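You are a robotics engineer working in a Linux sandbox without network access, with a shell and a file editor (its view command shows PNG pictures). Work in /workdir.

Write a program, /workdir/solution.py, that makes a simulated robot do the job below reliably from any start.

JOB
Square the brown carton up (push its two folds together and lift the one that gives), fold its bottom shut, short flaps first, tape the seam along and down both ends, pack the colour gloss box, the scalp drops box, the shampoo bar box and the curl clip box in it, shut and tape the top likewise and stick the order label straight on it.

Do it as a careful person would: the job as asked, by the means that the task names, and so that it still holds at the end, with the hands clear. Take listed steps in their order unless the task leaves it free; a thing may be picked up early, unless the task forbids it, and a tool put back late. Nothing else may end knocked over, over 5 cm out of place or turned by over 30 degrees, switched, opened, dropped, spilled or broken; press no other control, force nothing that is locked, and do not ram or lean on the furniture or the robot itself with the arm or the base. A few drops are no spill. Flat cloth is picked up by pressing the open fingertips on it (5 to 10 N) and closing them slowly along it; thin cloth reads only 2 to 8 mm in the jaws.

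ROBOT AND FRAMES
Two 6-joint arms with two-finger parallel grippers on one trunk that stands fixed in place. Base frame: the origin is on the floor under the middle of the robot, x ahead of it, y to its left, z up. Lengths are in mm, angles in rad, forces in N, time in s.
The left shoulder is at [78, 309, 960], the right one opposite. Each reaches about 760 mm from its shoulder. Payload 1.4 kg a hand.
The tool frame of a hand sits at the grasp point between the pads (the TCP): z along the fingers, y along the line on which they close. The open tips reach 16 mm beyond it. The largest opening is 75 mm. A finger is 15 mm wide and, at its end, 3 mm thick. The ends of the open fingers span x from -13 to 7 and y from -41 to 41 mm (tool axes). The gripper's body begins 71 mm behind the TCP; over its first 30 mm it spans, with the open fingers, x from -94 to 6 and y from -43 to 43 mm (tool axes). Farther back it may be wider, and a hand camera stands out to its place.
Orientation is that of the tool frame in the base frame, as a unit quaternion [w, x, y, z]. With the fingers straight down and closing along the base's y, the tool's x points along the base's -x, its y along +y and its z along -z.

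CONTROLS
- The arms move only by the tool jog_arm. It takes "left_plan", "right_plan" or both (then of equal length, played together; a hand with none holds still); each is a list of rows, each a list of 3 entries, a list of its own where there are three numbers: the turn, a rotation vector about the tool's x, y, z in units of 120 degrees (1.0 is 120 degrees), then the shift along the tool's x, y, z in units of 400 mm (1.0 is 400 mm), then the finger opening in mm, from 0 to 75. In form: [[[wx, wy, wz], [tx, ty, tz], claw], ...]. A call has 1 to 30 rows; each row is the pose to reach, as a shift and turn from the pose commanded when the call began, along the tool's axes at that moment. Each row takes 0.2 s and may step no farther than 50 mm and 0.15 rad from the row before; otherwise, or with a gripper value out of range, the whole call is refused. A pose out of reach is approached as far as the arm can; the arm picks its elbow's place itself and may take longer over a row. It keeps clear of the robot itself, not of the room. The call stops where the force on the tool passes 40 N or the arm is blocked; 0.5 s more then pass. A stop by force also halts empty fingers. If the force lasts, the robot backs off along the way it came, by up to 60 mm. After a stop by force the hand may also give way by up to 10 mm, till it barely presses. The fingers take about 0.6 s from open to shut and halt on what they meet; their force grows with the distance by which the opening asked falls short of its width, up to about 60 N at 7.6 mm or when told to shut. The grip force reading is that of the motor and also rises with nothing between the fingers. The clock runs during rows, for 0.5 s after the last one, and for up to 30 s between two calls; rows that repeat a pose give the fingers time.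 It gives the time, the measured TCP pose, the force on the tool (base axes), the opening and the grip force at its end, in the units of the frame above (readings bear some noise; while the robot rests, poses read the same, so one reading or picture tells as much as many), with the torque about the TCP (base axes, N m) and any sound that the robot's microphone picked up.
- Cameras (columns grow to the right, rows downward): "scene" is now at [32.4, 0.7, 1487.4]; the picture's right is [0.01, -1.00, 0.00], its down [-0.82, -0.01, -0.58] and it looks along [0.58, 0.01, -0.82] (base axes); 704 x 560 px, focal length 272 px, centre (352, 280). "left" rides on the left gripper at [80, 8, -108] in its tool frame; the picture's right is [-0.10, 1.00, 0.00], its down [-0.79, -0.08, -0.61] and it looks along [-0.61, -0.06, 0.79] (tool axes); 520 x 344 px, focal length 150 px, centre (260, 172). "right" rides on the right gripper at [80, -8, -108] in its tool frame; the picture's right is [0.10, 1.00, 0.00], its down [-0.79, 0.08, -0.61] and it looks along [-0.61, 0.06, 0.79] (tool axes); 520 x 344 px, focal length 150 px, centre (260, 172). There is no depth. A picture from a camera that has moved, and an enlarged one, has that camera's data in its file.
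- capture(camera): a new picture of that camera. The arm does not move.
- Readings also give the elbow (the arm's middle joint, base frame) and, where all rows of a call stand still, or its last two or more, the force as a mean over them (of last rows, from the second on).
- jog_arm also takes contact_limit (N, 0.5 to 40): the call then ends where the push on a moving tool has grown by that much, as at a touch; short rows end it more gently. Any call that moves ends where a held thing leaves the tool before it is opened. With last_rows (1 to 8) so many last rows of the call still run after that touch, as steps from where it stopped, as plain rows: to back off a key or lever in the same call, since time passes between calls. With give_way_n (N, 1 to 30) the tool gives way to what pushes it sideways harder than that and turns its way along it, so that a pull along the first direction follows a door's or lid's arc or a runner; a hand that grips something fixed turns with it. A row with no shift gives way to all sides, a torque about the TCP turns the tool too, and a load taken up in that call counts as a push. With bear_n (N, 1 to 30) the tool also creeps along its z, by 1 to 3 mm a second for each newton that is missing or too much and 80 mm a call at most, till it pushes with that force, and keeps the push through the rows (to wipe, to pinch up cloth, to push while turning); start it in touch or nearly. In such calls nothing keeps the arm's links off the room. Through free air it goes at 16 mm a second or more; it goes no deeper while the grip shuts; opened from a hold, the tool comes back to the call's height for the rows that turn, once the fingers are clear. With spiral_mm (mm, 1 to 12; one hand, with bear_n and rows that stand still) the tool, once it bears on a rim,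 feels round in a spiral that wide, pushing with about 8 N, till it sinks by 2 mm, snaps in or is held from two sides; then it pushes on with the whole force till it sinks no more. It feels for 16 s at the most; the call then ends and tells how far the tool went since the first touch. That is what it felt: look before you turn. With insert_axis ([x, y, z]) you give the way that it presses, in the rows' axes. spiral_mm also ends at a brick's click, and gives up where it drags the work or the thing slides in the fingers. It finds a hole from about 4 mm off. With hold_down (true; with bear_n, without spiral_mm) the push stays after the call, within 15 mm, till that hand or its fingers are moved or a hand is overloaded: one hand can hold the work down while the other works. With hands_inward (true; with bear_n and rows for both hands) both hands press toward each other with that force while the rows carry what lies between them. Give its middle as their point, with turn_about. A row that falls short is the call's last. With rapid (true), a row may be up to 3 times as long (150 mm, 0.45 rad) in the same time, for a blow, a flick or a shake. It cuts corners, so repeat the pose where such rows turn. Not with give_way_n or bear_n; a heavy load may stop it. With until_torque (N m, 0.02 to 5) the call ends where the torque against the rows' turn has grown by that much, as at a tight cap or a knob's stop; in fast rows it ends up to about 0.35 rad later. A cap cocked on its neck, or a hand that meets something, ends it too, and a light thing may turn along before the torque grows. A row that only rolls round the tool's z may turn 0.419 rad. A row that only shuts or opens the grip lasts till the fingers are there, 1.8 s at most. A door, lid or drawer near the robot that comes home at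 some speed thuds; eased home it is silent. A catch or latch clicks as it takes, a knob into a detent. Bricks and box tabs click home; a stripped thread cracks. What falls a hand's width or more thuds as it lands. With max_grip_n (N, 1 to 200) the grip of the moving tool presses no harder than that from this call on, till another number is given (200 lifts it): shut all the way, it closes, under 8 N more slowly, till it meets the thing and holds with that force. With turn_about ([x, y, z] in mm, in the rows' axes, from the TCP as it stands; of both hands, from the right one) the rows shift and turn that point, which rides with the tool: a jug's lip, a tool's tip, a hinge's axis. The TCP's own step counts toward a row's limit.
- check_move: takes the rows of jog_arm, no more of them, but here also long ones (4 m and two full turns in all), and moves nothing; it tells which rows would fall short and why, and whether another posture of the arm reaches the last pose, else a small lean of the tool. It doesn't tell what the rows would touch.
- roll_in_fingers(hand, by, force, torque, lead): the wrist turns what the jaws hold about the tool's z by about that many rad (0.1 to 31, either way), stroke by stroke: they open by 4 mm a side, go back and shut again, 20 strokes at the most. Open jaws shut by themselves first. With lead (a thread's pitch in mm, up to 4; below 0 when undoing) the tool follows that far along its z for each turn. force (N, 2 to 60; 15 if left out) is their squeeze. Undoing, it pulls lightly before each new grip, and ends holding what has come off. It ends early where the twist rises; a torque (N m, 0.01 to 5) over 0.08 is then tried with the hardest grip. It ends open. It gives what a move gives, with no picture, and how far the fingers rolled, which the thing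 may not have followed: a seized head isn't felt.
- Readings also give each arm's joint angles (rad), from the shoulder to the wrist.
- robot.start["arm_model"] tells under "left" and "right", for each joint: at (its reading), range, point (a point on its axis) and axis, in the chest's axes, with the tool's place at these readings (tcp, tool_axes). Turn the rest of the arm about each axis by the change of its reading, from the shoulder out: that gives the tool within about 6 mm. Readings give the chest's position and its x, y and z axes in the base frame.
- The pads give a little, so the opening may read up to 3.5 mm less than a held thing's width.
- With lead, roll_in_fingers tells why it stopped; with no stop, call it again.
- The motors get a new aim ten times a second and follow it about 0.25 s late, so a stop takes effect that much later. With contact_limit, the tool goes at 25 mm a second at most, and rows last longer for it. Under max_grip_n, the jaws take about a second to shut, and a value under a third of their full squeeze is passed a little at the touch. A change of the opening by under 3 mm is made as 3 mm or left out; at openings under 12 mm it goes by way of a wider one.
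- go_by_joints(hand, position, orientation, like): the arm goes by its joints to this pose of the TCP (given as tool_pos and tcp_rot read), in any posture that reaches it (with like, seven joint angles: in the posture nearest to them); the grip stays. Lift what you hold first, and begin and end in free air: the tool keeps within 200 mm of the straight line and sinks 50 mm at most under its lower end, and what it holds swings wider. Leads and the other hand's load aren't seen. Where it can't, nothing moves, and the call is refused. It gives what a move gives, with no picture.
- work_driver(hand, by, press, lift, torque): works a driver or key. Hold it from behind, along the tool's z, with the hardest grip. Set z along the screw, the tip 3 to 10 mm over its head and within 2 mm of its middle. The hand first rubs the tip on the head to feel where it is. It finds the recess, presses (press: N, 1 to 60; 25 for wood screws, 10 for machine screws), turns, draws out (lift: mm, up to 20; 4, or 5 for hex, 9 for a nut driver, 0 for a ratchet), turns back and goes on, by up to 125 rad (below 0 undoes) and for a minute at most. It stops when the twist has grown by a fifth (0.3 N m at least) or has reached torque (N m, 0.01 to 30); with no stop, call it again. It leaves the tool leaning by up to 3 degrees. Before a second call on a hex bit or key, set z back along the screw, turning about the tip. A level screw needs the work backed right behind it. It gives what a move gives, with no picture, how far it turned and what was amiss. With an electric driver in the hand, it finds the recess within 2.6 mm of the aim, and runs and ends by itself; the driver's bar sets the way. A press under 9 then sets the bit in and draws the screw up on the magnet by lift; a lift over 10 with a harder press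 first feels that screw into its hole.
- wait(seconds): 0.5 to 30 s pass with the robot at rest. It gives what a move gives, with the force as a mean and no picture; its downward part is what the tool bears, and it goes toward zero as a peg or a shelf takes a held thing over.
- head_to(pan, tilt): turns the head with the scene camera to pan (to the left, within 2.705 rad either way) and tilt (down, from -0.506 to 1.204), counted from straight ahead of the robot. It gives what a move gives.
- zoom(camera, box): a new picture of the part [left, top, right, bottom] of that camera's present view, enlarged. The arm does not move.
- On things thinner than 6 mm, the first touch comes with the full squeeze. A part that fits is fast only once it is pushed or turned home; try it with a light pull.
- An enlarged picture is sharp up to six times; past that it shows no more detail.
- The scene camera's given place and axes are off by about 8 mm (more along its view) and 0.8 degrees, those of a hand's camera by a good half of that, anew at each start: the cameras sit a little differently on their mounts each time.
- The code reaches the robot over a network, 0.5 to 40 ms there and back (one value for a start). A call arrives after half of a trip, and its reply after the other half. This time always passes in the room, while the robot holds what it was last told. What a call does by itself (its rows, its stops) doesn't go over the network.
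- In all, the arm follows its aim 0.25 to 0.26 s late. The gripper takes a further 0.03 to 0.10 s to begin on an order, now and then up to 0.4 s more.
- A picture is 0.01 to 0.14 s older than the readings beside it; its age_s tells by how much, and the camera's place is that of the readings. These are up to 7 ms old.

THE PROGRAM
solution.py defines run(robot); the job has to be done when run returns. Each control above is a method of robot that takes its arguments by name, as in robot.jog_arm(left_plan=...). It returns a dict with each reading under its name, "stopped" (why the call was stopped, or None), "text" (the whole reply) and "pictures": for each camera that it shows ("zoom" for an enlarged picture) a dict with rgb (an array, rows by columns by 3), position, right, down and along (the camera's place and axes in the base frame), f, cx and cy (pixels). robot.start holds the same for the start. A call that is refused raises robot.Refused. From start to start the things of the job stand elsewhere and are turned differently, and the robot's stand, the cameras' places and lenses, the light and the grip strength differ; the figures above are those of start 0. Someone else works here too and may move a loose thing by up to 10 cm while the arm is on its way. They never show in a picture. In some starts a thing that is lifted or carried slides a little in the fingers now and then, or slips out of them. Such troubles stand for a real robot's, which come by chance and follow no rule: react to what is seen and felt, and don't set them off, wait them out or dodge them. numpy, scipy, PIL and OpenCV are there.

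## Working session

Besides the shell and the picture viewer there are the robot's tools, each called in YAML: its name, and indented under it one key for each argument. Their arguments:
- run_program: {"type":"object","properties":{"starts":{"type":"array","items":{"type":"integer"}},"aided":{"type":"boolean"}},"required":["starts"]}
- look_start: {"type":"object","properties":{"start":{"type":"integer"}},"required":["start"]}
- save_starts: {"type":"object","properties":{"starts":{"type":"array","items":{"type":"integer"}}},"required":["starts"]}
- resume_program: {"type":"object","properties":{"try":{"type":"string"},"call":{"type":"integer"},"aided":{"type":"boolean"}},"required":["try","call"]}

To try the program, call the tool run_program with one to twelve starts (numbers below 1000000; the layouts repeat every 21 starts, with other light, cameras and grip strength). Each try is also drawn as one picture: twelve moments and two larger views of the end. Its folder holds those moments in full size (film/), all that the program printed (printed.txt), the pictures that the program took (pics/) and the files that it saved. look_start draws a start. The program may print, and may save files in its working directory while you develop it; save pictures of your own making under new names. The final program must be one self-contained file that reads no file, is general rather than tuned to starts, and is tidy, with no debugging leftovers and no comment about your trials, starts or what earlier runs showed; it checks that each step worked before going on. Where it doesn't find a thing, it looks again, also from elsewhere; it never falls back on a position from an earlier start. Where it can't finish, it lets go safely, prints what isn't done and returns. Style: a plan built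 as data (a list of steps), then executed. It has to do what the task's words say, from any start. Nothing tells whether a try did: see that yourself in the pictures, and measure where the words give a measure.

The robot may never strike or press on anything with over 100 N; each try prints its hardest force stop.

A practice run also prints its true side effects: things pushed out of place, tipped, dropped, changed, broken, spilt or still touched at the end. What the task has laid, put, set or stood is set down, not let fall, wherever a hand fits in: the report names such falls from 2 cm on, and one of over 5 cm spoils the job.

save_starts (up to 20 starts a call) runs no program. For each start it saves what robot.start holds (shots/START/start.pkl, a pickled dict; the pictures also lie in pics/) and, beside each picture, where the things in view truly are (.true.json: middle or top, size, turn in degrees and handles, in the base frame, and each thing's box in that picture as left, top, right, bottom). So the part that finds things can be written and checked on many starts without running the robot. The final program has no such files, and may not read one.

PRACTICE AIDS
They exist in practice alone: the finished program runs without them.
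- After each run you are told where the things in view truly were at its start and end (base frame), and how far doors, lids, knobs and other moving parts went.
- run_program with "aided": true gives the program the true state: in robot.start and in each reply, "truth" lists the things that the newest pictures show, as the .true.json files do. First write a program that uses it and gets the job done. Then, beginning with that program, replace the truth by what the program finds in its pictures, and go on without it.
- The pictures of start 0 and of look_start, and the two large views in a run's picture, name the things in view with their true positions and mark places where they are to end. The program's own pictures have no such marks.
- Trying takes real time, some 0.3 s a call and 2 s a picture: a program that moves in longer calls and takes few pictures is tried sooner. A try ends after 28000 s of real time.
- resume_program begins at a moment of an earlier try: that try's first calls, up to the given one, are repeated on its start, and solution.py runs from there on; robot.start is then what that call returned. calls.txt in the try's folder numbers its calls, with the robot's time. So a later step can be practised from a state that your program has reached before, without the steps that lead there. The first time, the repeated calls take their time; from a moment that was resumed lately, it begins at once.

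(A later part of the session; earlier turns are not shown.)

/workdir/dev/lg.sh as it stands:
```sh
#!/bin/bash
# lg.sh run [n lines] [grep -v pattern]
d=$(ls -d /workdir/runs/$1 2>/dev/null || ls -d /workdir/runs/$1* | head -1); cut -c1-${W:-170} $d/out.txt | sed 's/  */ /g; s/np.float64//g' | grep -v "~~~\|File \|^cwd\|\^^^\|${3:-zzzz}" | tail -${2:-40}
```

```bash
cd /workdir; W=200 dev/lg.sh 087_start0 900 "aim\|confirm" | awk '/== survey/{f=1} f' | head -60
```

```text
== survey done #98 t=162.1 cpu=42.3
spots [ 487.3 -100. ] [467.3 -15.2] lane 149.82358897924945
carry shampoo bar box left [ 0. 2.8 15.8] [0.0, -0.17, -0.98] [470. 16.2 3.1] -> [542.3 269.8 66.4]
 down #115 t=220.4 l tip=[465.7 14.7 752.6] e=[-0.1 1.5 0.3] re=[ 0.2 -0.1 0.1] w=75.1
 shut #116 t=222.9 l tip=[467.5 13.1 752.4] e=[ 1.7 -0.1 0.1] re=[-0. 0. 0.1] w=49.2
 lift #117 t=224.7 l tip=[463.2 15.6 802.4] e=[-2.3 2.2 -9.8] re=[0.6 0.9 0. ] w=49.2
 reseat [0.7 0.2 1.1] [ 0.1 -1.3 -0.1] 1.02
 true ([555.0, 271.0, 814.0], 66.0, 2) est [544.4 269.9 810.7] was [544.5 269.7 811.8]
 lower #125 t=234.6 l tip=[540.3 271.3 809.8] e=[-2.8 0.3 -1.4] re=[-0.1 0.5 -0.1] w=49.2
 lower #128 t=238.8 l tip=[543.3 270.8 763.4] e=[ 0.1 -0.3 1.2] re=[ 0. -0. -0.] w=49.2
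 set #129 t=240.3 l tip=[541.1 270.4 752. ] e=[-1.9 -0.8 -4.2] re=[ 0.2 0.8 -0.1] w=49.2
 free #132 t=244.4 l tip=[546.2 271.3 782.9] e=[2.9 0.2 1.7] re=[-0.1 -0.5 -0. ] w=61.0
carry scalp drops box left [ 0. -38.5 16.6] [0.0, 0.53, -0.85] [601.3 58.5 -59.1] -> [592.3 194.8 -81.2]
 !! reach left 0.03
 ?? #142 l e=[-10. 6.8 -16.9] p=[570.7 48.4 787.5] q=[0.54, 1.39, 0.38, 1.14, 2.06, 1.0] dq=[ 0.1 -0.4 -2.4 -0.3 0. 0.1] cmd=[-0.1 2.4 -3. 2.2 -0.8 0.6] apart=445 trunk=79
 down #145 t=262.4 l tip=[589.4 45.3 771.7] e=[ 1.3 -0.6 6.8] re=[-0.4 -0.6 -0. ] w=61.0
 ?? down #145 l e=[ 1.3 -0.6 6.8] p=[582. 41. 785.2] q=[0.54, 1.34, 0.51, 1.0, 2.06, 1.0] dq=[ 0. 1.5 -1.6 0.8 0. 0.1] cmd=[-0.2 -0.7 -4.4 3.3 0.9 -0.6] apart=443 trunk=85
 shut #146 t=265.1 l tip=[580.8 50.8 755.7] e=[-6.7 4.5 -9. ] re=[ 1.3 1.9 -0. ] w=36.3
 !! reach lift left -0.12
 lift #147 t=267.1 l tip=[554.5 67. 780.7] e=[-31.6 19.9 -43.6] re=[ 4.7 7.8 -0.1] w=35.5
 ?? lift #147 l e=[-31.6 19.9 -43.6] p=[549.1 61.6 794.8] q=[0.54, 1.38, 0.36, 1.27, 2.06, 1.0] dq=[ 0.1 -1. -9.8 -1.2 -0. 0.2] cmd=[-0.2 -1.9 -1.7 1.4 1.1 -0.5] apart=444 trunk=79
 !! reach left -0.01
 reseat [-4.9 -0.5 0. ] [0. 1.2 0.1] 0.55
 true ([604.0, 197.0, 819.0], 97.0, 1) est [597.3 193.7 816.5] was [593.2 193.8 814.8]
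 lower #155 t=278.3 l tip=[569.7 194.9 817.3] e=[11.3 -2.4 10.1] re=[-0.4 -2.1 -0.1] w=35.5
 ?? lower #155 l e=[11.3 -2.4 10.1] p=[561.1 193.2 830.7] q=[0.26, 0.72, 1.53, 0.36, 1.81, 0.34] dq=[ 0. 0.1 1.7 0.4 -0. 0.2] cmd=[-0.1 -2.5 -1.3 -1.6 0.8 0.5] apart=514 trunk=150
MISHAP room the scalp drops box does not get down to its place # 155
 !! reach left -0.11
 ?? #159 l e=[-23.6 9.8 -29.8] p=[550.4 56. 794.6] q=[0.54, 1.38, 0.37, 1.25, 2.05, 1.0] dq=[-0.3 0.6 -9.8 0.9 0.2 0.2] cmd=[ 0.1 1.7 -2.2 1.9 1.4 0.9] apart=443 trunk=80
 !! reach left -0.11
 ?? #164 l e=[-20.6 12.5 -25.6] p=[553.4 58.7 798.8] q=[0.54, 1.39, 0.33, 1.27, 2.06, 1.0] dq=[ 0. 0.1 -7.8 -0.2 -0.1 -0. ] cmd=[-0.4 1.2 -0.2 0.8 1.1 0.7] apart=445 trunk=79
spots [ 487.3 -100. ] [467.3 -15.2] lane 149.82358897924945
 !! reach left -0.01
Traceback (most recent call last):
KeyError: 'scalp drops box'
```

```bash
cd /workdir; W=150 dev/lg.sh 087_start13 2000 "aim\|confirm\|trace\|lower\|free\|true\|reseat\| down \| set \| lift " | awk '/== long/{f=1} f' | awk '/== upright/{s=1} /== tlong/{s=0} !s' | awk '/== tape4/{exit} 1' | grep -v "shut.* r tip\|near" | head -150
```

```text
== long done #393 t=766.6 cpu=55.0
 seen #394 [ 410.3 -140.6 864. ] psi=99.6 ang=87.9 fb=54 rb=89 bb=53 lb=89 s=[0.55, 0.54, 0.53, 0.41] moved=[0. 0.] 0.0
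 TRUE #394 [ 422.8 -141.9 864. ] psi=99.9 ang=89.1 rb=90 up=[-0. 0.] n=4
carry tape gun right [-50. -17.5 -4. ] [0.34, 0.0, -0.94] [ 442.4 -640.5 -8.8] -> [ 442.4 -640.5 20. ]
 ?? #431 r e=[ 1.3 -2.6 6.7] p=[ 400.6 -675. 800.2] q=[-1.03, 0.92, 1.32, 0.81, 1.23, 1.76] dq=[ 0. 0.7 0.1 0. -0. 0.1] cmd=[ 0.4 -2. -1.
 ?? #440 l e=[-2.8 1.7 -3.4] p=[395.5 -68.1 986.9] q=[0.79, 0.77, 0.74, 1.28, 1.33, -0.57] dq=[-0.1 0.5 -1.6 0.4 -0.1 -0.1] cmd=[ 0.3 -1.3 -0.7 -
 shut #441 t=854.0 l tip=[397.3 -75.6 917.9] e=[-2. 1. 3.1] re=[-0.2 0.6 -0. ] w=39.9
 seen #442 [ 412.3 -141.7 864. ] psi=100.2 ang=88.6 fb=90 rb=90 bb=90 lb=90 s=[0.47, 0.47] moved=[ 1.9 -1.1] 0.6
 TRUE #442 [ 422.8 -141.7 864. ] psi=100.1 ang=88.9 lb=94 fb=90 bb=90 rb=91 up=[ 0. -0.] n=10
 roll #451 t=869.2 r tip=[ 474. -396. 991.9] e=[ 0.4 -3.1 3.4] re=[-0.2 -0.1 -0.4] w=21.7
 roll #452 t=873.3 r tip=[ 471.3 -391.2 1038.3] e=[-2.3 1.6 -0.2] re=[ 1. 0.3 -0.1] w=21.7
 roll #453 t=878.4 r tip=[ 455.4 -326. 1080.2] e=[-10.2 24. -3.9] re=[6.6 2.9 3.9] w=21.7
 roller 35.69193006422735 17.175819811498968
 roll #454 t=882.4 r tip=[ 450.3 -294.6 1094.3] e=[-8. 14.2 -7.3] re=[3.7 2.6 2. ] w=21.7
 roll #455 t=888.1 r tip=[ 434.4 -164. 1110.7] e=[ 1. 5.8 -2.5] re=[1.4 0.5 0.9] w=21.7
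 roll #460 t=902.4 r tip=[ 416.1 -55.7 1110.1] e=[ 1.2 11. -0.4] re=[ 2.8 -0.3 1.4] w=21.7
 seen #480 [ 410.9 -138.4 864. ] psi=100.6 ang=88.1 fb=90 rb=90 bb=90 lb=90 s=[0.48, 0.48, 0.39] moved=[-1.4 3.3] 0.4
 TRUE #480 [ 422.8 -138.9 864. ] psi=99.9 ang=89.1 rb=91 up=[-0. 0.] n=4
 tape [0.47, 0.5, 0.49, 0.49, 0.48, 0.48, 0.48, 0.48, 0.47, 0.46, 0.46, 0.46, 0.45]
 tape [0.44, 0.42, 0.41, 0.42, 0.39]
== tape1 done #485 t=947.2 cpu=8.2
 seen #486 [ 410.8 -138.4 864. ] psi=100.6 ang=88.1 fb=90 rb=90 bb=90 lb=90 s=[0.48, 0.48, 0.4, 0.48] moved=[-0.1 0. ] -0.0
 TRUE #486 [ 423. -138.5 864. ] psi=100.0 ang=89.1 rb=91 bb=90 fb=90 lb=94 up=[-0. -0.] n=9
 seen #501 [ 414.6 -152.2 864. ] psi=148.6 ang=88.8 fb=90 rb=90 bb=90 lb=90 s=[0.52, 0.52] moved=[-2.1 -2.2] 0.6
 TRUE #501 [ 425.2 -152.1 864. ] psi=148.6 ang=89.1 rb=91 fb=90 bb=90 lb=94 up=[ 0. -0.] n=11
 seen #519 [ 401.3 -167.6 864. ] psi=-132.4 ang=90.1 fb=90 rb=90 bb=90 lb=90 s=[0.48, 0.49] moved=[-15.4 -17.6] -10.4
 TRUE #519 [ 413.3 -169. 864. ] psi=-132.0 ang=89.1 fb=90 rb=91 bb=90 lb=94 up=[-0. 0.] n=11
 seen #532 [ 433.8 -145.2 864. ] psi=-76.6 ang=88.3 fb=90 rb=90 bb=90 lb=90 s=[0.46, 0.46] moved=[17.1 4.8] -1.6
 TRUE #532 [ 446. -145.8 864. ] psi=-77.0 ang=89.1 lb=94 rb=91 bb=90 fb=90 up=[0. 0.] n=11
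 ?? #540 l e=[0.4 0.2 5.4] p=[ 170.4 560.2 1005.4] q=[-1.17, 0.22, 1.47, 1.43, 1.57, -0.12] dq=[ 0.1 0.6 0.7 -0.4 0.3 0. ] cmd=[-0.2 -1.8 -0.4 
 shut #553 t=1074.2 l tip=[405.8 -68.9 917.1] e=[-12.3 12.5 2.7] re=[ 2.3 2.2 -0.3] w=39.5
 seen #554 [ 433.8 -145.1 864. ] psi=-76.6 ang=88.1 fb=90 rb=90 bb=90 lb=90 s=[0.47, 0.47] moved=[-0.1 0.1] -0.1
 TRUE #554 [ 446.1 -145.7 864. ] psi=-76.9 ang=89.1 rb=91 bb=90 fb=90 lb=94 up=[-0. 0.] n=10
 roll #563 t=1088.8 r tip=[ 512.4 -395.2 990. ] e=[-0.4 -3.4 1.6] re=[-0.6 -0.3 -0.7] w=21.7
 roll #564 t=1093.0 r tip=[ 512. -390.5 1042.3] e=[-0.7 1.2 3.7] re=[ 0.5 -0.3 -0.1] w=21.7
 roll #565 t=1098.1 r tip=[ 490.7 -324.3 1081.9] e=[-11.6 25.1 -2.3] re=[6.7 3.4 3.7] w=21.7
 roller 38.033174416363885 19.64627721133502
 roll #566 t=1102.0 r tip=[ 483.4 -294.5 1093.1] e=[-9.2 14. -8.5] re=[4.1 3.2 2.3] w=21.7
 roll #567 t=1107.8 r tip=[ 460.5 -165.4 1111. ] e=[ 0.2 5.9 -2.2] re=[1. 0.9 0.9] w=21.7
 roll #572 t=1122.0 r tip=[ 437.1 -58. 1109.9] e=[ 0.9 11.4 -0.7] re=[ 2.5 -0.1 1.2] w=21.7
 seen #591 [ 434.2 -142.3 864. ] psi=-76.6 ang=88.1 fb=90 rb=90 bb=90 lb=90 s=[0.49, 0.49, 0.43] moved=[0.4 2.8] 0.0
 TRUE #591 [ 446.8 -142.7 864. ] psi=-76.9 ang=89.1 up=[0. 0.] n=3
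 tape [0.48, 0.47, -0.01, 0.11, 0.49, 0.49, 0.48, 0.47, 0.47, 0.47, 0.46, 0.47, 0.47]
MISHAP tape2 the tape does not lie along the seam # 592
 seen #600 [ 434.2 -142.3 864. ] psi=-76.6 ang=88.1 fb=90 rb=90 bb=90 lb=90 s=[0.49, 0.49, 0.43, 0.49] moved=[0. 0.] 0.0
 TRUE #600 [ 446.8 -142.7 864. ] psi=-76.9 ang=89.1 up=[0. 0.] n=3
 shut #619 t=1200.6 l tip=[409.1 -71.1 917. ] e=[-9.6 7.6 2.5] re=[1.5 1.9 0. ] w=39.5
 seen #620 [ 434.4 -142.7 864. ] psi=-76.8 ang=88.8 fb=90 rb=90 bb=90 lb=90 s=[0.47, 0.47] moved=[ 0.2 -0.3] -0.2
 TRUE #620 [ 446. -143. 864.] psi=-77.1 ang=89.1 rb=91 bb=90 fb=90 lb=94 up=[-0. -0.] n=10
 roll #629 t=1215.2 r tip=[ 510.8 -392.7 989.5] e=[-1.4 -2.5 -0.5] re=[-0.5 -0.3 -0.6] w=22.0
 roll #630 t=1219.3 r tip=[ 500.1 -356.9 1048.9] e=[-11.1 31.3 8.7] re=[8. 3.4 5.4] w=22.0
 roll #631 t=1224.5 r tip=[ 489.8 -322.8 1083.2] e=[-12. 24.6 -2.5] re=[6.4 3.2 3.8] w=22.0
 roller 36.934779522713676 18.64575362832602
 roll #632 t=1228.4 r tip=[ 482.6 -292.4 1094. ] e=[-9.6 13.8 -9.2] re=[4.1 3.2 1.9] w=22.0
 roll #633 t=1234.1 r tip=[ 459.9 -163.9 1112.1] e=[-0.2 4.4 -2.5] re=[1.1 0.7 0.8] w=22.0
 roll #638 t=1248.2 r tip=[ 438.7 -56.7 1111.7] e=[ 2.4 9.3 -0.2] re=[ 2.7 -0.1 1.3] w=22.0
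 seen #658 [ 434.3 -142. 864. ] psi=-76.5 ang=88.1 fb=90 rb=90 bb=90 lb=90 s=[0.48, 0.48, 0.43] moved=[-0.1 0.6] 0.4
 TRUE #658 [ 446.9 -142.8 864. ] psi=-76.9 ang=89.2 up=[0. 0.] n=3
 tape [0.48, 0.48, 0.48, 0.49, 0.49, 0.48, 0.48, 0.47, 0.48, 0.47, 0.46, 0.47, 0.47]
 tape [0.42, 0.42, 0.4, 0.41, 0.4]
== tape2 done #663 t=1293.2 cpu=20.3
 seen #664 [ 434.3 -142. 864. ] psi=-76.5 ang=88.1 fb=90 rb=90 bb=90 lb=90 s=[0.48, 0.47] moved=[0. 0.] 0.0
 TRUE #664 [ 447. -142.7 864. ] psi=-77.0 ang=89.2 lb=94 fb=90 bb=90 rb=91 up=[ 0. -0.] n=10
 seen #675 [ 374.2 -146.2 864. ] psi=-81.5 ang=88.1 fb=90 rb=90 bb=90 lb=90 s=[0.42, 0.41] moved=[4.2 3.8] -1.5
 TRUE #675 [ 386. -146.3 864. ] psi=-81.7 ang=89.2 lb=94 rb=91 bb=90 fb=90 up=[0. 0.] n=11
 seen #688 [ 496.6 -130.3 818.5] psi=-81.8 ang=88.1 fb=90 rb=90 bb=90 lb=90 s=[0.53, 0.52, 0.4] moved=[-4.9 -3.2] -0.3
 TRUE #688 [ 509. -129. 818.6] psi=-81.8 ang=89.1 lb=93 rb=91 fb=90 bb=90 up=[-0.1 0.1] n=10
 seen #689 [ 496.2 -127.7 818.5] psi=-81.8 ang=88.1 fb=90 rb=90 bb=90 lb=90 s=[0.52, 0.52] moved=[-0.4 2.6] 0.0
 TRUE #689 [ 509. -129. 818.6] psi=-81.8 ang=89.1 lb=93 rb=91 fb=90 bb=90 up=[-0.1 0.1] n=10
 seen #699 [ 379.5 -144.6 818.5] psi=-90.9 ang=88.2 fb=90 rb=90 bb=90 lb=90 s=[0.59, 0.6] moved=[9.5 5.4] -0.9
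 TRUE #699 [ 391. -143.7 818.6] psi=-90.8 ang=89.1 lb=93 bb=90 fb=90 up=[-0. 0.] n=11
 seen #712 [ 452.2 -144.5 789.8] psi=-90.4 ang=88.2 fb=90 rb=90 bb=90 lb=90 s=[0.5, 0.5, 0.36] moved=[1.4 1.2] 0.4
 TRUE #712 [ 462.4 -145.5 790. ] psi=-90.3 ang=89.1 rb=90 lb=91 bb=90 up=[0. 0.] n=10
 seen #713 [ 452.2 -144.4 789.8] psi=-90.2 ang=88.2 fb=90 rb=90 bb=90 lb=90 s=[0.5, 0.5] moved=[-0. 0.1] 0.2
 TRUE #713 [ 462.4 -145.5 790. ] psi=-90.3 ang=89.1 rb=90 lb=91 bb=90 up=[0. 0.] n=10
== tlong done #1047 t=2022.8 cpu=107.4
 seen #1048 [ 415.4 -144.3 789.8] psi=-74.4 ang=90.1 fb=90 ft=52 rb=90 rt=89 bb=90 bt=53 lb=90 lt=86 s=[0.59, 0.59, 0.57, 0.37] moved=[-0.2 0.3] -0
 TRUE #1048 [ 427.4 -144.4 789.9] psi=-72.8 ang=90.1 up=[0.1 0. ] n=2
 shut #1067 t=2070.2 l tip=[397.8 -79.6 841.2] e=[-0.1 2. 0.7] re=[0.6 0.1 0.3] w=39.1
 seen #1068 [ 415.5 -144.5 789.8] psi=-74.2 ang=90.1 fb=90 ft=90 rb=90 rt=90 bb=90 bt=90 lb=90 lt=90 s=[0.54, 0.53] moved=[ 0.1 -0.2] 0.2
 TRUE #1068 [ 427.5 -145.5 790. ] psi=-74.4 ang=89.1 rt=92 bt=90 ft=90 bb=90 fb=90 lt=90 up=[0. 0.] n=10
 roll #1077 t=2084.8 r tip=[ 502.7 -393.8 916.4] e=[ 0.3 -3.9 1.5] re=[-1.1 -0.3 -0.6] w=21.7
 roll #1078 t=2089.0 r tip=[ 497.7 -377.2 974.7] e=[-4.3 11.7 9.5] re=[3.2 0.5 2. ] w=22.0
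 roll #1079 t=2094.1 r tip=[ 478. -323.4 1007.6] e=[-12.1 24.2 -3.3] re=[7.3 4.1 3.5] w=21.7
 roller 39.86619456096145 20.270779890006906
 roll #1080 t=2098.0 r tip=[ 467.8 -293. 1018.7] e=[-10.9 14. -9.8] re=[4.4 4. 1.8] w=21.7
 roll #1081 t=2103.8 r tip=[ 442.3 -173.6 1038.3] e=[ 1.8 -2.3 -2.2] re=[ 1.4 0.6 -1.1] w=21.7
 TEXT 1082 left hand out of reach, approached as far as the arm can: row 2 (row 2: the arm would meet the other arm; short by 13.0 mm and 0.035 rad)
 ?? #1082 l e=[ -4.2 1.8 -48.1] p=[392.6 -76. 852.8] q=[0.84, 0.93, 0.96, 1.03, 1.45, -0.45] dq=[ -0.2 0. -10.9 9.8 0.1 -0.3] cmd=[ 0.3 
 roll #1086 t=2116.7 r tip=[ 412.4 -60.7 1038. ] e=[0.5 9.1 0.1] re=[ 3.3 -0.2 0.8] w=21.7
 ?? #1092 r e=[-0.6 3.8 -3.1] p=[ 403.5 -664.9 816.3] q=[-1.01, 0.92, 1.25, 0.93, 1.23, 1.71] dq=[-0.2 -0. -0.7 0.1 0. -0.3] cmd=[ 0.4 -3.4 -2
 seen #1108 [434.3 -82.4 789.8] psi=-83.6 ang=90.3 fb=90 ft=90 rb=90 rt=90 bb=90 bt=90 lb=90 lt=90 s=[0.08, 0.56, 0.44] moved=[18.8 62.1] -9.4
 TRUE #1108 [447.2 -82.7 789.9] psi=-82.8 ang=90.3 up=[0.1 0. ] n=2
 tape [0.45, 0.46, 0.46, 0.46, 0.44, 0.45, 0.45, 0.44, 0.45, -0.01, -0.01, -0.01, -0.01]
MISHAP tape3 the tape does not lie along the seam # 1109
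 seen #1117 [434.3 -82.4 789.8] psi=-83.6 ang=90.3 fb=90 ft=90 rb=90 rt=90 bb=90 bt=90 lb=90 lt=90 s=[0.55, 0.55, 0.44, 0.55] moved=[0. 0.] 0.0
 TRUE #1117 [447.2 -82.7 789.9] psi=-82.8 ang=90.3 up=[0.1 0. ] n=2
 seen #1128 [ 416.6 -143.3 789.8] psi=-78.3 ang=90.3 fb=90 ft=90 rb=90 rt=90 bb=90 bt=90 lb=90 lt=90 s=[0.53, 0.54] moved=[-0.1 6.7] -3.3
 TRUE #1128 [ 429. -143.5 790. ] psi=-78.3 ang=89.1 lt=90 rt=92 lb=90 ft=90 bt=90 fb=90 up=[-0. -0.] n=11
 shut #1150 t=2224.9 l tip=[394.6 -70.1 840.5] e=[-8.3 9. 0.2] re=[ 2. 2. -0.] w=40.7
 seen #1151 [ 417.1 -143.5 789.8] psi=-78.3 ang=89.7 fb=90 ft=90 rb=90 rt=90 bb=90 bt=90 lb=90 lt=90 s=[0.47, 0.47] moved=[ 0.5 -0.2] 0.0
 TRUE #1151 [ 429. -143.5 790. ] psi=-78.3 ang=89.1 rt=92 ft=90 bt=90 fb=90 bb=90 lt=90 up=[ 0. -0.] n=10
 roll #1159 t=2238.3 r tip=[ 488.5 -394.7 913.9] e=[ 0.1 -3.8 1. ] re=[-0.6 -0.3 -0.4] w=21.7
 roll #1160 t=2242.4 r tip=[ 474.6 -352.1 973.5] e=[-12.7 36.5 10.3] re=[9.3 4. 5.8] w=21.7
 roll #1161 t=2247.3 r tip=[ 467.7 -323.7 1004.9] e=[-11.6 24.9 -3.3] re=[6.7 3.4 3.7] w=21.7
 roller 37.35409345120083 18.36102840922854
 roll #1162 t=2251.3 r tip=[ 461.9 -294.3 1019.6] e=[-9. 13.5 -6.1] re=[3.7 2.5 2.2] w=21.7
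 roll #1163 t=2257.0 r tip=[ 442.1 -165.5 1035.4] e=[-0.5 4.7 -1.5] re=[1. 0.7 1.1] w=21.7
 TEXT 1164 left hand out of reach, approached as far as the arm can: row 5 (row 5: the arm would meet the other arm; short by 12.0 mm and 0.035 rad)
 ?? #1164 l e=[-10. 9.6 -46.2] p=[392.3 -64.6 854.4] q=[0.81, 0.84, 1.12, 0.94, 1.39, -0.54] dq=[-0.1 -0.8 -8.7 6.3 -0.1 0.1] cmd=[ 0.2 -2.2 -9
 ?? #1166 l e=[ 1.3 1.3 -38.4] p=[171.3 561.3 961.6] q=[-1.13, 0.2, 1.67, 1.23, 1.64, -0.09] dq=[ -2.1 1.9 -10.8 11.2 -3.8 -1.8] cmd=[ -2.5 
 roll #1168 t=2270.8 r tip=[ 421.2 -58.1 1035.3] e=[-0.3 9.9 0.9] re=[ 3.3 -0.3 1. ] w=21.7
 seen #1188 [454.2 -53.5 789.8] psi=-91.1 ang=90.2 fb=90 ft=90 rb=90 rt=90 bb=90 bt=90 lb=90 lt=90 s=[0.06, 0.56, 0.43] moved=[37.1 90. ] -12.8
 TRUE #1188 [467.7 -54.3 789.9] psi=-90.8 ang=90.2 up=[ 0.1 -0. ] n=2
 tape [0.44, 0.45, 0.45, 0.45, 0.45, 0.46, 0.46, 0.46, 0.46, -0.01, -0.01, -0.01, -0.0]
MISHAP tape3 the tape does not lie along the seam # 1189
 seen #1197 [454.2 -53.5 789.8] psi=-91.1 ang=90.2 fb=90 ft=90 rb=90 rt=90 bb=90 bt=90 lb=90 lt=90 s=[0.56, 0.56, 0.43, 0.56] moved=[0. 0.] 0.0
 TRUE #1197 [467.7 -54.3 789.9] psi=-90.8 ang=90.2 up=[ 0.1 -0. ] n=2
 seen #1209 [ 420.9 -144.6 789.8] psi=-74.8 ang=90.2 fb=90 ft=90 rb=90 rt=90 bb=90 bt=90 lb=90 lt=90 s=[0.53, 0.54] moved=[4.3 5.4] 0.2
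 TRUE #1209 [ 433.2 -145. 790. ] psi=-74.8 ang=89.1 lt=90 rt=92 lb=90 ft=90 bt=90 fb=90 up=[ 0. -0.] n=11
 shut #1231 t=2377.8 l tip=[392.1 -72.9 840.7] e=[-11.2 8.3 0.5] re=[ 2.7 2.2 -0.2] w=39.9
 seen #1232 [ 421.3 -144.6 789.8] psi=-74.9 ang=90.0 fb=90 ft=90 rb=90 rt=90 bb=90 bt=90 lb=90 lt=90 s=[0.48, 0.48] moved=[0.3 0. ] -0.0
 TRUE #1232 [ 433. -145. 790.] psi=-74.8 ang=89.1 rt=92 ft=90 bt=90 fb=90 bb=90 lt=90 up=[-0. -0.] n=10
 roll #1240 t=2391.3 r tip=[ 508.4 -392.7 914.5] e=[-0.2 -3.2 0. ] re=[-0.6 -0.4 -0.4] w=22.0
 roll #1241 t=2395.4 r tip=[ 493.2 -350.4 973.7] e=[-14.1 36.8 8.9] re=[9.7 4.2 6.3] w=22.0
 roll #1242 t=2400.6 r tip=[ 484.4 -323.7 1007.3] e=[-12.5 23.8 -3. ] re=[6.5 3.8 3.4] w=22.0
 roller 37.03527677733304 18.871263043154954
 roll #1243 t=2404.5 r tip=[ 475.5 -294.1 1018.7] e=[-10.4 12.7 -9.2] re=[3.9 3.5 1.8] w=22.0
 roll #1244 t=2410.3 r tip=[ 446.6 -165.3 1036.8] e=[-2.6 5. -2.9] re=[1. 1.1 0.7] w=22.0
 roll #1249 t=2424.7 r tip=[ 422.5 -59.5 1037.2] e=[ 0.6 9.5 -0. ] re=[2.7 0.1 1.3] w=22.0
 seen #1270 [ 420.8 -144.6 789.8] psi=-74.6 ang=90.1 fb=90 ft=90 rb=90 rt=90 bb=90 bt=90 lb=90 lt=90 s=[0.46, 0.45, 0.37] moved=[-0.5 -0. ] 0.3
 TRUE #1270 [ 432.6 -144.1 789.9] psi=-73.3 ang=90.1 up=[0.1 0. ] n=2
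 tape [0.46, 0.46, 0.45, 0.45, 0.45, 0.45, 0.45, 0.44, 0.44, 0.43, 0.43, 0.42, 0.43]
 tape [0.39, 0.37, 0.35, 0.34, 0.33]
== tape3 done #1275 t=2469.4 cpu=25.3
 seen #1276 [ 420.8 -144.6 789.8] psi=-74.6 ang=90.1 fb=90 ft=90 rb=90 rt=90 bb=90 bt=90 lb=90 lt=90 s=[0.47, 0.46, 0.37, 0.46] moved=[0. 0.] 0.0
 TRUE #1276 [ 432.9 -144.7 790. ] psi=-74.8 ang=89.1 lt=90 lb=90 bt=90 bb=90 ft=90 fb=90 up=[-0. 0.] n=10
 seen #1292 [ 417.7 -152. 789.8] psi=-30.3 ang=89.1 fb=90 ft=90 rb=90 rt=90 bb=90 bt=90 lb=90 lt=90 s=[0.5, 0.51] moved=[ 1. -2.] 1.7
 TRUE #1292 [ 429.2 -152. 790. ] psi=-30.3 ang=89.1 lt=90 lb=90 ft=90 bt=90 fb=90 bb=90 rt=92 up=[0. 0.] n=11
 seen #1310 [ 435.9 -133.8 789.8] psi=43.9 ang=88.3 fb=90 ft=90 rb=90 rt=90 bb=90 bt=90 lb=90 lt=90 s=[0.54, 0.54] moved=[19.3 16.2] -14.1
 TRUE #1310 [ 448.6 -135. 790. ] psi=44.2 ang=89.1 ft=90 fb=90 rt=92 lt=90 bt=90 lb=90 bb=90 up=[-0. -0.] n=11
 seen #1323 [ 421.8 -142.9 789.8] psi=104.5 ang=90.0 fb=90 ft=90 rb=90 rt=90 bb=90 bt=90 lb=90 lt=90 s=[0.49, 0.49] moved=[5.1 7.1] -0.5
 TRUE #1323 [ 434.5 -143.5 790. ] psi=104.3 ang=89.1 rt=92 lt=90 lb=90 bt=90 ft=90 bb=90 up=[0. 0.] n=11
 ?? #1331 l e=[-1.6 -0.6 4.2] p=[ 168.4 559.4 1004.2] q=[-1.17, 0.22, 1.48, 1.43, 1.57, -0.12] dq=[ 0.1 0.6 0.3 -0.4 -0.2 0. ] cmd=[-0.2 -1.6 
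 shut #1344 t=2600.2 l tip=[393.6 -69. 840.4] e=[-11.3 10.2 0.2] re=[ 2.4 2.2 -0. ] w=39.5
 seen #1345 [ 421.9 -142.8 789.8] psi=104.5 ang=89.7 fb=90 ft=90 rb=90 rt=90 bb=90 bt=90 lb=90 lt=90 s=[0.5, 0.51] moved=[0.2 0.1] 0.1
 TRUE #1345 [ 434. -143.4 790. ] psi=104.5 ang=89.1 lt=90 bt=90 ft=90 lb=90 bb=90 fb=90 up=[ 0. -0.] n=10
 roll #1353 t=2613.4 r tip=[ 504.1 -393.3 915.7] e=[-0.1 -4. 1.3] re=[-0.5 -0.2 -0.6] w=21.7
 roll #1354 t=2617.6 r tip=[ 487.9 -349.2 974.8] e=[-15. 37.7 10. ] re=[9.4 4. 6.6] w=21.7
 roll #1355 t=2622.7 r tip=[ 481.4 -323.5 1008.3] e=[-11.4 23.6 -2. ] re=[6.5 3.4 3.4] w=21.7
```

```bash
cd /workdir; grep -n "STOP\|TEXT\|MISHAP" runs/087_start13/out.txt | cut -c1-200; grep -n -B8 -A6 "STOP" runs/087_start13/out.txt | cut -c1-220 | sed 's/  */ /g' | head -60; grep -h "apart=" runs/087_start13/out.txt | grep "#1082\|#1164" | sed 's/.*apart/apart/'
```

```text
47:  STOP 171 stopped in row 4 (right hand): the force on the tool passed its limit at 55 N (the readings are from after the stop); the commanded pose is now the measured one
52:MISHAP room the fingers do not get round the shampoo bar box # 174
127:  TEXT 300 left hand out of reach, approached as far as the arm can: row 1 (row 1: the arm would meet the other arm; short by 5.0 mm and 0.017 rad)
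287:MISHAP tape2 the tape does not lie along the seam # 592
498:  TEXT 956 left hand out of reach, approached as far as the arm can: row 2 (row 2: the arm would meet the other arm; short by 4.0 mm and 0.017 rad)
500:  TEXT 957 left hand out of reach, approached as far as the arm can: row 1 (row 1: the arm would meet the other arm; short by 6.0 mm and 0.017 rad)
502:  TEXT 958 left hand out of reach, approached as far as the arm can: row 1 (row 1: the arm would meet the other arm; short by 6.0 mm and 0.017 rad)
504:  TEXT 959 left hand out of reach, approached as far as the arm can: row 1 (row 1: the arm would meet the other arm; short by 12.0 mm and 0.035 rad)
506:  TEXT 960 left hand out of reach, approached as far as the arm can: row 1 (row 1: the arm would meet the other arm; short by 10.0 mm and 0.035 rad)
508:  TEXT 961 left hand out of reach, approached as far as the arm can: row 1 (row 1: the arm would meet the other arm; short by 14.0 mm and 0.052 rad)
510:  TEXT 962 left hand out of reach, approached as far as the arm can: row 1 (row 1: the arm would meet the other arm; short by 30.0 mm and 0.052 rad)
600:  TEXT 1082 left hand out of reach, approached as far as the arm can: row 2 (row 2: the arm would meet the other arm; short by 13.0 mm and 0.035 rad)
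614:MISHAP tape3 the tape does not lie along the seam # 1109
641:  TEXT 1164 left hand out of reach, approached as far as the arm can: row 5 (row 5: the arm would meet the other arm; short by 12.0 mm and 0.035 rad)
654:MISHAP tape3 the tape does not lie along the seam # 1189
39- lower #154 t=278.3 l tip=[580.5 183.3 806.1] e=[-2.4 2.3 -1.1] re=[-0. 0.4 0.3] w=44.5
40- lower #155 t=280.2 l tip=[581.9 180.9 758.1] e=[-1. -0.2 -0.2] re=[-0.1 0.1 -0. ] w=44.5
41- set #156 t=281.6 l tip=[577.2 181.2 745.2] e=[-5.4 0.1 -6.9] re=[ 0.3 1.2 -0.2] w=44.5
42- free #159 t=285.7 l tip=[586.3 180.9 779.7] e=[ 3.3 -0.1 2.4] re=[-0.1 -0.5 -0. ] w=56.2
43- confirm [575. 180.5 96.3] 1.1
44-carry shampoo bar box right [ 0. -32.3 11.3] [0.0, 0.71, -0.71] [503.6 -25.5 25.3] -> [436.7 156.5 -90.9]
45- confirm [519.8 -36.4 25.7 -0. ] 1.19
46- !! reach right -0.12
47: STOP 171 stopped in row 4 (right hand): the force on the tool passed its limit at 55 N (the readings are from after the stop); the commanded pose is now the measured one
48- ?? #171 r e=[-8.8 4. -9.1] p=[525.1 -61.5 783.1] q=[0.33, 1.44, 0.33, 1.5, 0.78, -1.74] dq=[-0.5 1.5 -8.6 3.7 0.8 -0.9] cmd=[0. 0. 0. 0. 0. 0.] apart=506 trunk=73
49- !! reach down right -0.1
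50- down #174 t=310.6 r tip=[506.7 -57.8 746.8] e=[-21.4 -2.4 -8.5] re=[-0.3 4.1 0.2] w=74.9
51- ?? down #174 r e=[-21.4 -2.4 -8.5] p=[512.5 -68. 757.8] q=[0.32, 1.46, 0.41, 1.48, 0.78, -1.76] dq=[ -0.2 3.3 -11.6 2. 0.9 0.3] cmd=[ 0.2 4.6 -4.9 3.3 1.9 1. ] apart=508 trunk=71
52-MISHAP room the fingers do not get round the shampoo bar box # 174
53-spots [ 416.7 -150. ] [ 380. -103.5] lane 61.484201052796436
apart=-10 trunk=116
apart=4 trunk=121
```

```bash
cd /workdir; cat src/78_label.py; cat dev/fake.py | head -90
```

```text
# ---------------------------------------------------------------- labelling

PINCH = vec(-42, 23, 0)
PITCHES = (0, 10, 20, 30)


def label_holds():
    """The ways to take the label by its faces, at a corner that stands off the feeder."""
    axes = [(side, frame(heading(-side * slant), y=up * EZ)) for side, slant, up in product((1, -1), (0, 15, 30, 45, 60), (1, -1))]
    return [Hold(PINCH * (1, side, 1) - R @ vec(-3, 0, TIP), R, 0, 28) for side, R in axes]


def pitched(label, pitch):
    """The label as it would point if it did not bend, with the held end pitched down so much."""
    axes = label.axes @ rot(EY, pitch)
    return Solid(label.at(PINCH[0], 0, 0) - PINCH[0] * axes[:, 0], axes, label.size)


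def label_places(carton, hold):
    """The label along the seam on either long flap, with the held corner at the carton's edge."""
    ways = unit(level(carton.along)) * [[1], [-1]]
    return [Solid(on_seam(carton, 0, 0.5) + 36 * np.sign(hold.p[1]) * np.cross(EZ, x), frame(EZ, x=x), vec(*KINDS[LABEL].size)) for x in ways]


def laying(hold, place, pitch):
    """The waypoints that bring the label down to this place, backward, so that its drooping end trails."""
    way = hold.on(pitched(place, pitch), 0)
    return [way.moved(ahead * place.axes[:, 0] + above * EZ) for ahead, above in ((15 + pitch, 65 + pitch), (5 + pitch / 2, 30 + pitch / 2), (0, 6))]


def best_laying(job, hand, hold, carton):
    """The label's place on this carton and its pitch with which this hold lays it most easily; and the ease."""
    solids = job.solids("carton", LABEL) + carton.solids()
    return best_of([(pitch / 150, (place, pitch)) for place in label_places(carton, hold) for pitch in PITCHES],
                   lambda option: job.body.eases(hand, [(way.moved(2 * EZ), solids) for way in laying(hold, *option)], True))


def plan_labelling(job):
    """The hand, its hold and pitch at the feeder, and where the carton is to stand; and the ease."""
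    label, start, around = job.things[LABEL], job.carton, job.solids("carton", LABEL)
    stands = [(0, start)] + [(0.05 + abs(twist) / 400, start.placed(*job.work_spot, start.yaw + twist)) for twist in (20, 40, 60)]

    def checks(option):
        hand, hold, pitch, there = option
        pick = hold.on(pitched(label, pitch))
        yield from job.body.eases(hand, [(way, around + there.solids()) for way in (pick, pick.moved(-45 * unit(level(pick.R[:, 2]))))], True)
        yield best_laying(job, hand, hold, there)[1]

    return best_of([(cost + pitch / 150, (hand, hold, pitch, there)) for hand, hold, pitch, (cost, there) in product(SIDE, label_holds(), PITCHES, stands)], checks)


def take_label(job):
    body, label = job.body, find(job, LABEL)
    hand, hold, pitch, there = feasible(plan_labelling(job), "take the label")
    log('LABEL', hand, np.sign(hold.p[1]), 'slant', round(azimuth(hold.R[:,2])), 'cam', round(azimuth(hold.R[:,0])), 'pitch', pitch)
    bring(job, there.centre[:2], there.yaw, 30)
    pick = hold.on(pitched(label, pitch))
    job.travel(exact=1, **{hand: pick.moved(-45 * unit(level(pick.R[:, 2])))})
    body.move(**{hand: pick}, step=10, exact=2, tag='round')
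    body.move(**{hand: Way(grip=0.0)}, hold=6, tag='shut')
    body.move(**{hand: [Way(pick.p + label.axes @ shift) for shift in (vec(-20, 0, 30), vec(-50, 0, 110))]}, step=6, tag='peel')
    job.held = Held(LABEL, hand, label, Solid(pick.p, pick.R, ZERO).local(pitched(label, pitch)), -1)
    body.arms[hand].load = load_of(LABEL, job.held.seat)
    del job.things[LABEL]
    return hand, hold


def check_feeder(job):
    label = job.held.origin
    if KINDS[LABEL].confirm(place_of(label), [job.eyes.look("scene", label.centre, 300)], job.screens(LABEL)) is not None:
        job.body.arms[job.held.hand].load, job.held, job.things[LABEL] = Load(), None, label
        raise Failed("the label is still on the feeder")


def label_on_carton(job, near, sure):
    """The label as the head sees it on the carton near this place; None if it is not there."""
    kind = replace(KINDS[LABEL], foot=near.centre[2], sure=sure)
    found = kind.confirm(place_of(near), [job.eyes.look("scene", near.centre, 300)], [])
    log('   label', near.centre, round(near.yaw, 1), found, truth_of(job, LABEL), truth_of(job, 'brown carton'))
    return None if found is None else kind.at(*found)


def plan_pressing(job, hand, points):
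    """The tool axes with which a hand presses on these points, clear of the other hand; and the ease."""
    other, solids = job.body.arms[OTHER[hand]], job.solids()

    def stations(h, R):
        return [(touching(point, -EZ, R), solids) if h == hand else (other.goal, TRUNK) for point in points[:4:3] + points[-4::3]]

    R, ease = job.aim(stations, {hand: downward(48), other.hand: [other.goal.R]})
    return R.get(hand), ease


def press_on(job, hand, points):
    """Press on one point after the other, and stay on the last."""
    R = feasible(plan_pressing(job, hand, points), "press the label down")
    job.travel(**{hand: touching(points[0], -EZ, R, -35)})
    job.body.move(**{hand: touching(points[0], -EZ, R, -8)}, exact=2, tag='near')
    job.body.move(**{hand: [touching(point, -EZ, R, push) for point in points for push in (-8, 0, 9, 9, 9, 0, -8)][:-2]}, hold=2, tag='pressed')


def lay_label(job):
    """Lay the label on the carton, set it straight by sight, and let go while the other hand tacks it down."""
    measure(job)
    body, (hand, hold) = job.body, take_label(job)
    arm, (goal, pitch) = body.arms[hand], feasible(best_laying(job, hand, hold, job.carton), "lay the label")
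    log('   lay pitch', pitch)
    job.travel(exact=1, **{hand: laying(hold, goal, pitch)[0]})
    check_feeder(job)
    body.move(**{hand: laying(hold, goal, pitch)[1:]}, step=5, exact=2, tag='laid')
    aim, arm.load = goal, Load()
    for _ in range(3):
        seen = label_on_carton(job, goal.moved(2 * EZ), 0.6)
        if seen is None or abs(goal.local(seen).centre[1]) < 4 and abs(goal.local(seen).yaw) < 2:
            break
        aim = aim.moved(-goal.local(seen).centre[1] * goal.axes[:, 1], -goal.local(seen).yaw)
        body.move(**{hand: laying(hold, aim, pitch)[-1]}, step=3, turn=2, exact=2)
    press_on(job, OTHER[hand], [goal.at(36, 0, 0)])
    body.move(**{hand: Way(arm.goal.p + 4 * EZ, grip=12.0)}, hold=3)
    body.move(**{hand: arm.goal.moved(45 * (EZ / 4 - arm.goal.R[:, 2]))}, step=5, tag='out')
    job.held, job.things[LABEL] = None, goal
    body.move(**{OTHER[hand]: body.arms[OTHER[hand]].goal.moved(35 * EZ, ZERO)}, step=12)


def press_label(job):
    """Press the label down all over, from the tacked end on."""
    job.park()
    carton, label = measure(job), label_on_carton(job, job.things[LABEL], 0.7)
    if label is None:
        raise Failed("the label is not on the carton")
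    points = [label.at(along, (-1)**k * aside, 0) for k, along in enumerate(range(48, -49, -16)) for aside in (-27, -9, 9, 27)]
    hand = max(SIDE, key=lambda hand: plan_pressing(job, hand, points)[1])
    press_on(job, hand, points)
    job.body.move(**{hand: job.body.arms[hand].goal.moved(35 * EZ, ZERO)}, step=12)
    job.park()
    carton, label = measure(job), label_on_carton(job, label, 0.7)
    if label is None or abs(wrap(label.yaw - carton.yaw, 180)) > 6:
        raise Failed("the label is not straight on the carton")
"""Dry run of solution.py on a perfect robot from the surveyed layouts: fake.py K [last step]"""
import sys, pickle, os, json, types, numpy as np
k = sys.argv[1]; os.makedirs(f'/tmp/fake/{k}', exist_ok=True); os.chdir(f'/tmp/fake/{k}')
if os.path.exists('out.txt'): os.remove('out.txt')
M = types.ModuleType('solution'); sys.modules['solution'] = M; G = M.__dict__
exec(compile(open('/tmp/sol_fake.py').read(), 'solution.py', 'exec'), G)
class Fake:
    class Refused(Exception): pass
    start = {}; t = 0
    def reply(s):
        out = dict(t=round(s.t, 1), stopped=None, text='')
        for h, a in s.job.body.arms.items():
            q = a.solve(a.goal); q = np.clip(q - a.zero - M.droop(h, q) + M.SAG * a.effort(a.goal, q), M.LOW, M.HIGH)
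            out.update({h + '_joint angles': np.insert(q, 2, 0), h + '_width': s.width(h, a), h + '_force': [0, 0, 0]})
        return out
    def width(s, h, a):
        if a.goal.grip: a.had = None; return a.goal.grip
        if getattr(a, 'had', None): return a.had
        if a.width > 15:
            for n, t in s.job.things.items():
                if n in M.BOXES and np.linalg.norm(t.centre - a.goal.p) < 55: a.had = t.size[0]; return a.had
                if n == M.GUN and np.linalg.norm(t.centre - a.goal.p) < 90: a.had = 21.8; return 21.8
            if np.linalg.norm(s.job.carton.flap('back', -1).centre - a.goal.p) < 60: a.had = 3; return 3
        return 0.0
    def jog_arm(s, **k): s.t += 0.5 + 0.2 * len(k.get('left_plan') or k.get('right_plan')); return s.reply()
    def wait(s, seconds): s.t += seconds; return s.reply()
    def go_by_joints(s, **k): s.t += 0.7; return s.reply()
f = Fake()
_thaw = M.thaw
def thaw(o):
    x = _thaw(o)
    if isinstance(x, M.Job):
        f.job = x
        for a, v in dict(work_spot=None,packing_spot=None, lane=None, gun_home=None, stroked=None, taped=set()).items(): vars(x).setdefault(a, v)
        vars(x.carton).setdefault('goods', {})
    return x
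M.thaw = thaw
M.Eyes.look = lambda *a, **k: None
def measure(job, *guesses, movable=tuple(M.SIDE), **k):
    c = job.carton
    for key, a in c.flaps.items():
        if key[0] in M.SHORT and 78 < a < 84: c.flaps[key] = 85
    M.clear_picture(job, c.solids(), 500, movable); return c
def find(job, name):
    M.clear_picture(job, M.kind_for(name, job.things[name]).parts(M.place_of(job.things[name])), 300); return job.things[name]
M.measure, M.find = measure, find
M.seen_from = lambda job, hand, name, thing: thing
M.label_on_carton = lambda job, near, sure: near
M.check_feeder = lambda job: None
M.shows_tape = lambda *a: True
M.reseat = M.peek = M.see = lambda *a, **k: None
M.Arm.learn = lambda *a: None
for name in ('wall_taped', 'label_pose'):
    if 'FAKE_' + name in G: G[name] = G['FAKE_' + name]
if len(sys.argv) > 3: M.STATE = open(f'state_{sys.argv[3]}.txt').read().split()[1]
else: M.STATE = open(f'/workdir/v/lay/{k}.txt').read().split()[1]
if len(sys.argv) > 2 and sys.argv[2] != '-': M.STEPS = M.STEPS[:[s[0] for s in M.STEPS].index(sys.argv[2]) + 1]
M.RETRY = False
M.run(f)
```

```bash
cd /workdir; sed -n '357,368p;386,394p' runs/087_start6/calls.txt | cut -c1-300; grep -h -c "" runs/087_start6/calls.txt; grep -h "refus" runs/08*/calls.txt | head; grep -l check_move dev/*.py | head; grep -h -A3 "check_move\|would" runs/07[12]*/out.txt | cut -c1-300 | head -20
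```

```text
357 728.9 s jog_arm
358 732.6 s jog_arm
359 733.3 s go_by_joints
360 734.0 s go_by_joints
361 734.8 s jog_arm
362 735.9 s jog_arm
363 737.0 s jog_arm
364 738.1 s jog_arm
365 739.2 s jog_arm
366 740.8 s jog_arm
367 742.1 s jog_arm
368 743.2 s jog_arm
386 770.9 s jog_arm
387 771.8 s jog_arm
388 772.9 s jog_arm
389 774.1 s jog_arm
390 777.7 s jog_arm
391 779.4 s go_by_joints
392 780.8 s go_by_joints
393 780.8 s zoom
394 792.9 s jog_arm
984
dev/harness.py
dev/x18.py
```

```bash
cd /workdir; cat dev/x18.py | head -50; ls dev; ls runs | grep "^07[0-4]"
```

```text
def state(job,tag):
    a=job.body.right; r=job.body.last
    p,R=chain('right',a.q-a.zero)[:2]
    log(tag,'t',r['t'],'cmd-q',np.degrees(a.command-a.q),'e',a.p-a.goal.p,'fk',p-r['right_tool_pos'],np.degrees(a.band).tolist().__repr__()[:0])
def sync(job,h):
    a=job.body.arms[h]; q=a.command-a.zero; p,R=chain(h,q)[:2]
    x,y,z,w=Rotation.from_matrix(R).as_quat()
    r=job.body.take(job.body.robot.go_by_joints(hand=h,position=p.tolist(),orientation=[w,x,y,z],like=np.insert(q,2,0).tolist()))
    log(r['text'][:300])
def test(job):
    body=job.body; a=body.right
    body.wait(0.5); state(job,'start'); log(np.degrees(a.band))
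    sync(job,'right'); state(job,'synced')
    sync(job,'right'); state(job,'synced')
    a.band=np.array([-FRICTION,FRICTION])
    job.travel(right=Way(vec(450,-300,960),DOWN,OPEN)); state(job,'moved'); log(body.last['text'][:400])
    body.move(right=Way(),exact=2); state(job,'exact'); log(np.degrees(a.band))
    sync(job,'right'); state(job,'synced')
    jog=body.robot.jog_arm
    def checked(**k):
        c=body.robot.check_move(**{n:v for n,v in k.items() if n.endswith('plan')}); log('CHECK',{n:v for n,v in c.items() if n not in('pictures',)})
        r=jog(**k); log('JOG',r['text'][:200]); return r
    body.robot.jog_arm=checked
    ease,hand,hold,goal=best_carry(job,'shampoo bar box',poses_in(slot(job.carton,'shampoo bar box')),['right'])
    try: job.travel(right=on_box(job.things['shampoo bar box'],hold,24).moved(55*EZ))
    except Failed: log('failed')
    state(job,'there')
    del body.robot.jog_arm
STEPS=[('near',None),('test',test)]
all.sh
cal.py
cal12.pkl
cal2.py
cal3.py
cal4.py
cal5.py
cal6.py
cal7.py
cases.py
core.py
cset.py
data.py
design.py
e1.py
e10.py
e11.py
e12.py
e13.py
e13b.py
e14.py
e2.py
e3.py
e4.py
e5.py
e6.py
e7.py
e8.py
e9.py
fake.py
fit.py
harness.py
ik.py
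imp.py
kin.py
last.sh
lay.py
layouts.py
lg.sh
lib0.py
mk.sh
mont.py
reach.py
reach2.py
replay.py
sub.py
vis.py
x0.py
x1.py
x10.py
x11.py
x12.py
x13.py
x14.py
x15.py
x16.py
x17.py
x18.py
x19.py
x2.py
x20.py
x21.py
x22.py
x23.py
x3.py
x4.py
x5.py
x6.py
x7.py
x8.py
x9.py
xlabel.py
xlay.py
xp.py
070_start12
071_start12
072_start12
073_start12
074_start12
```

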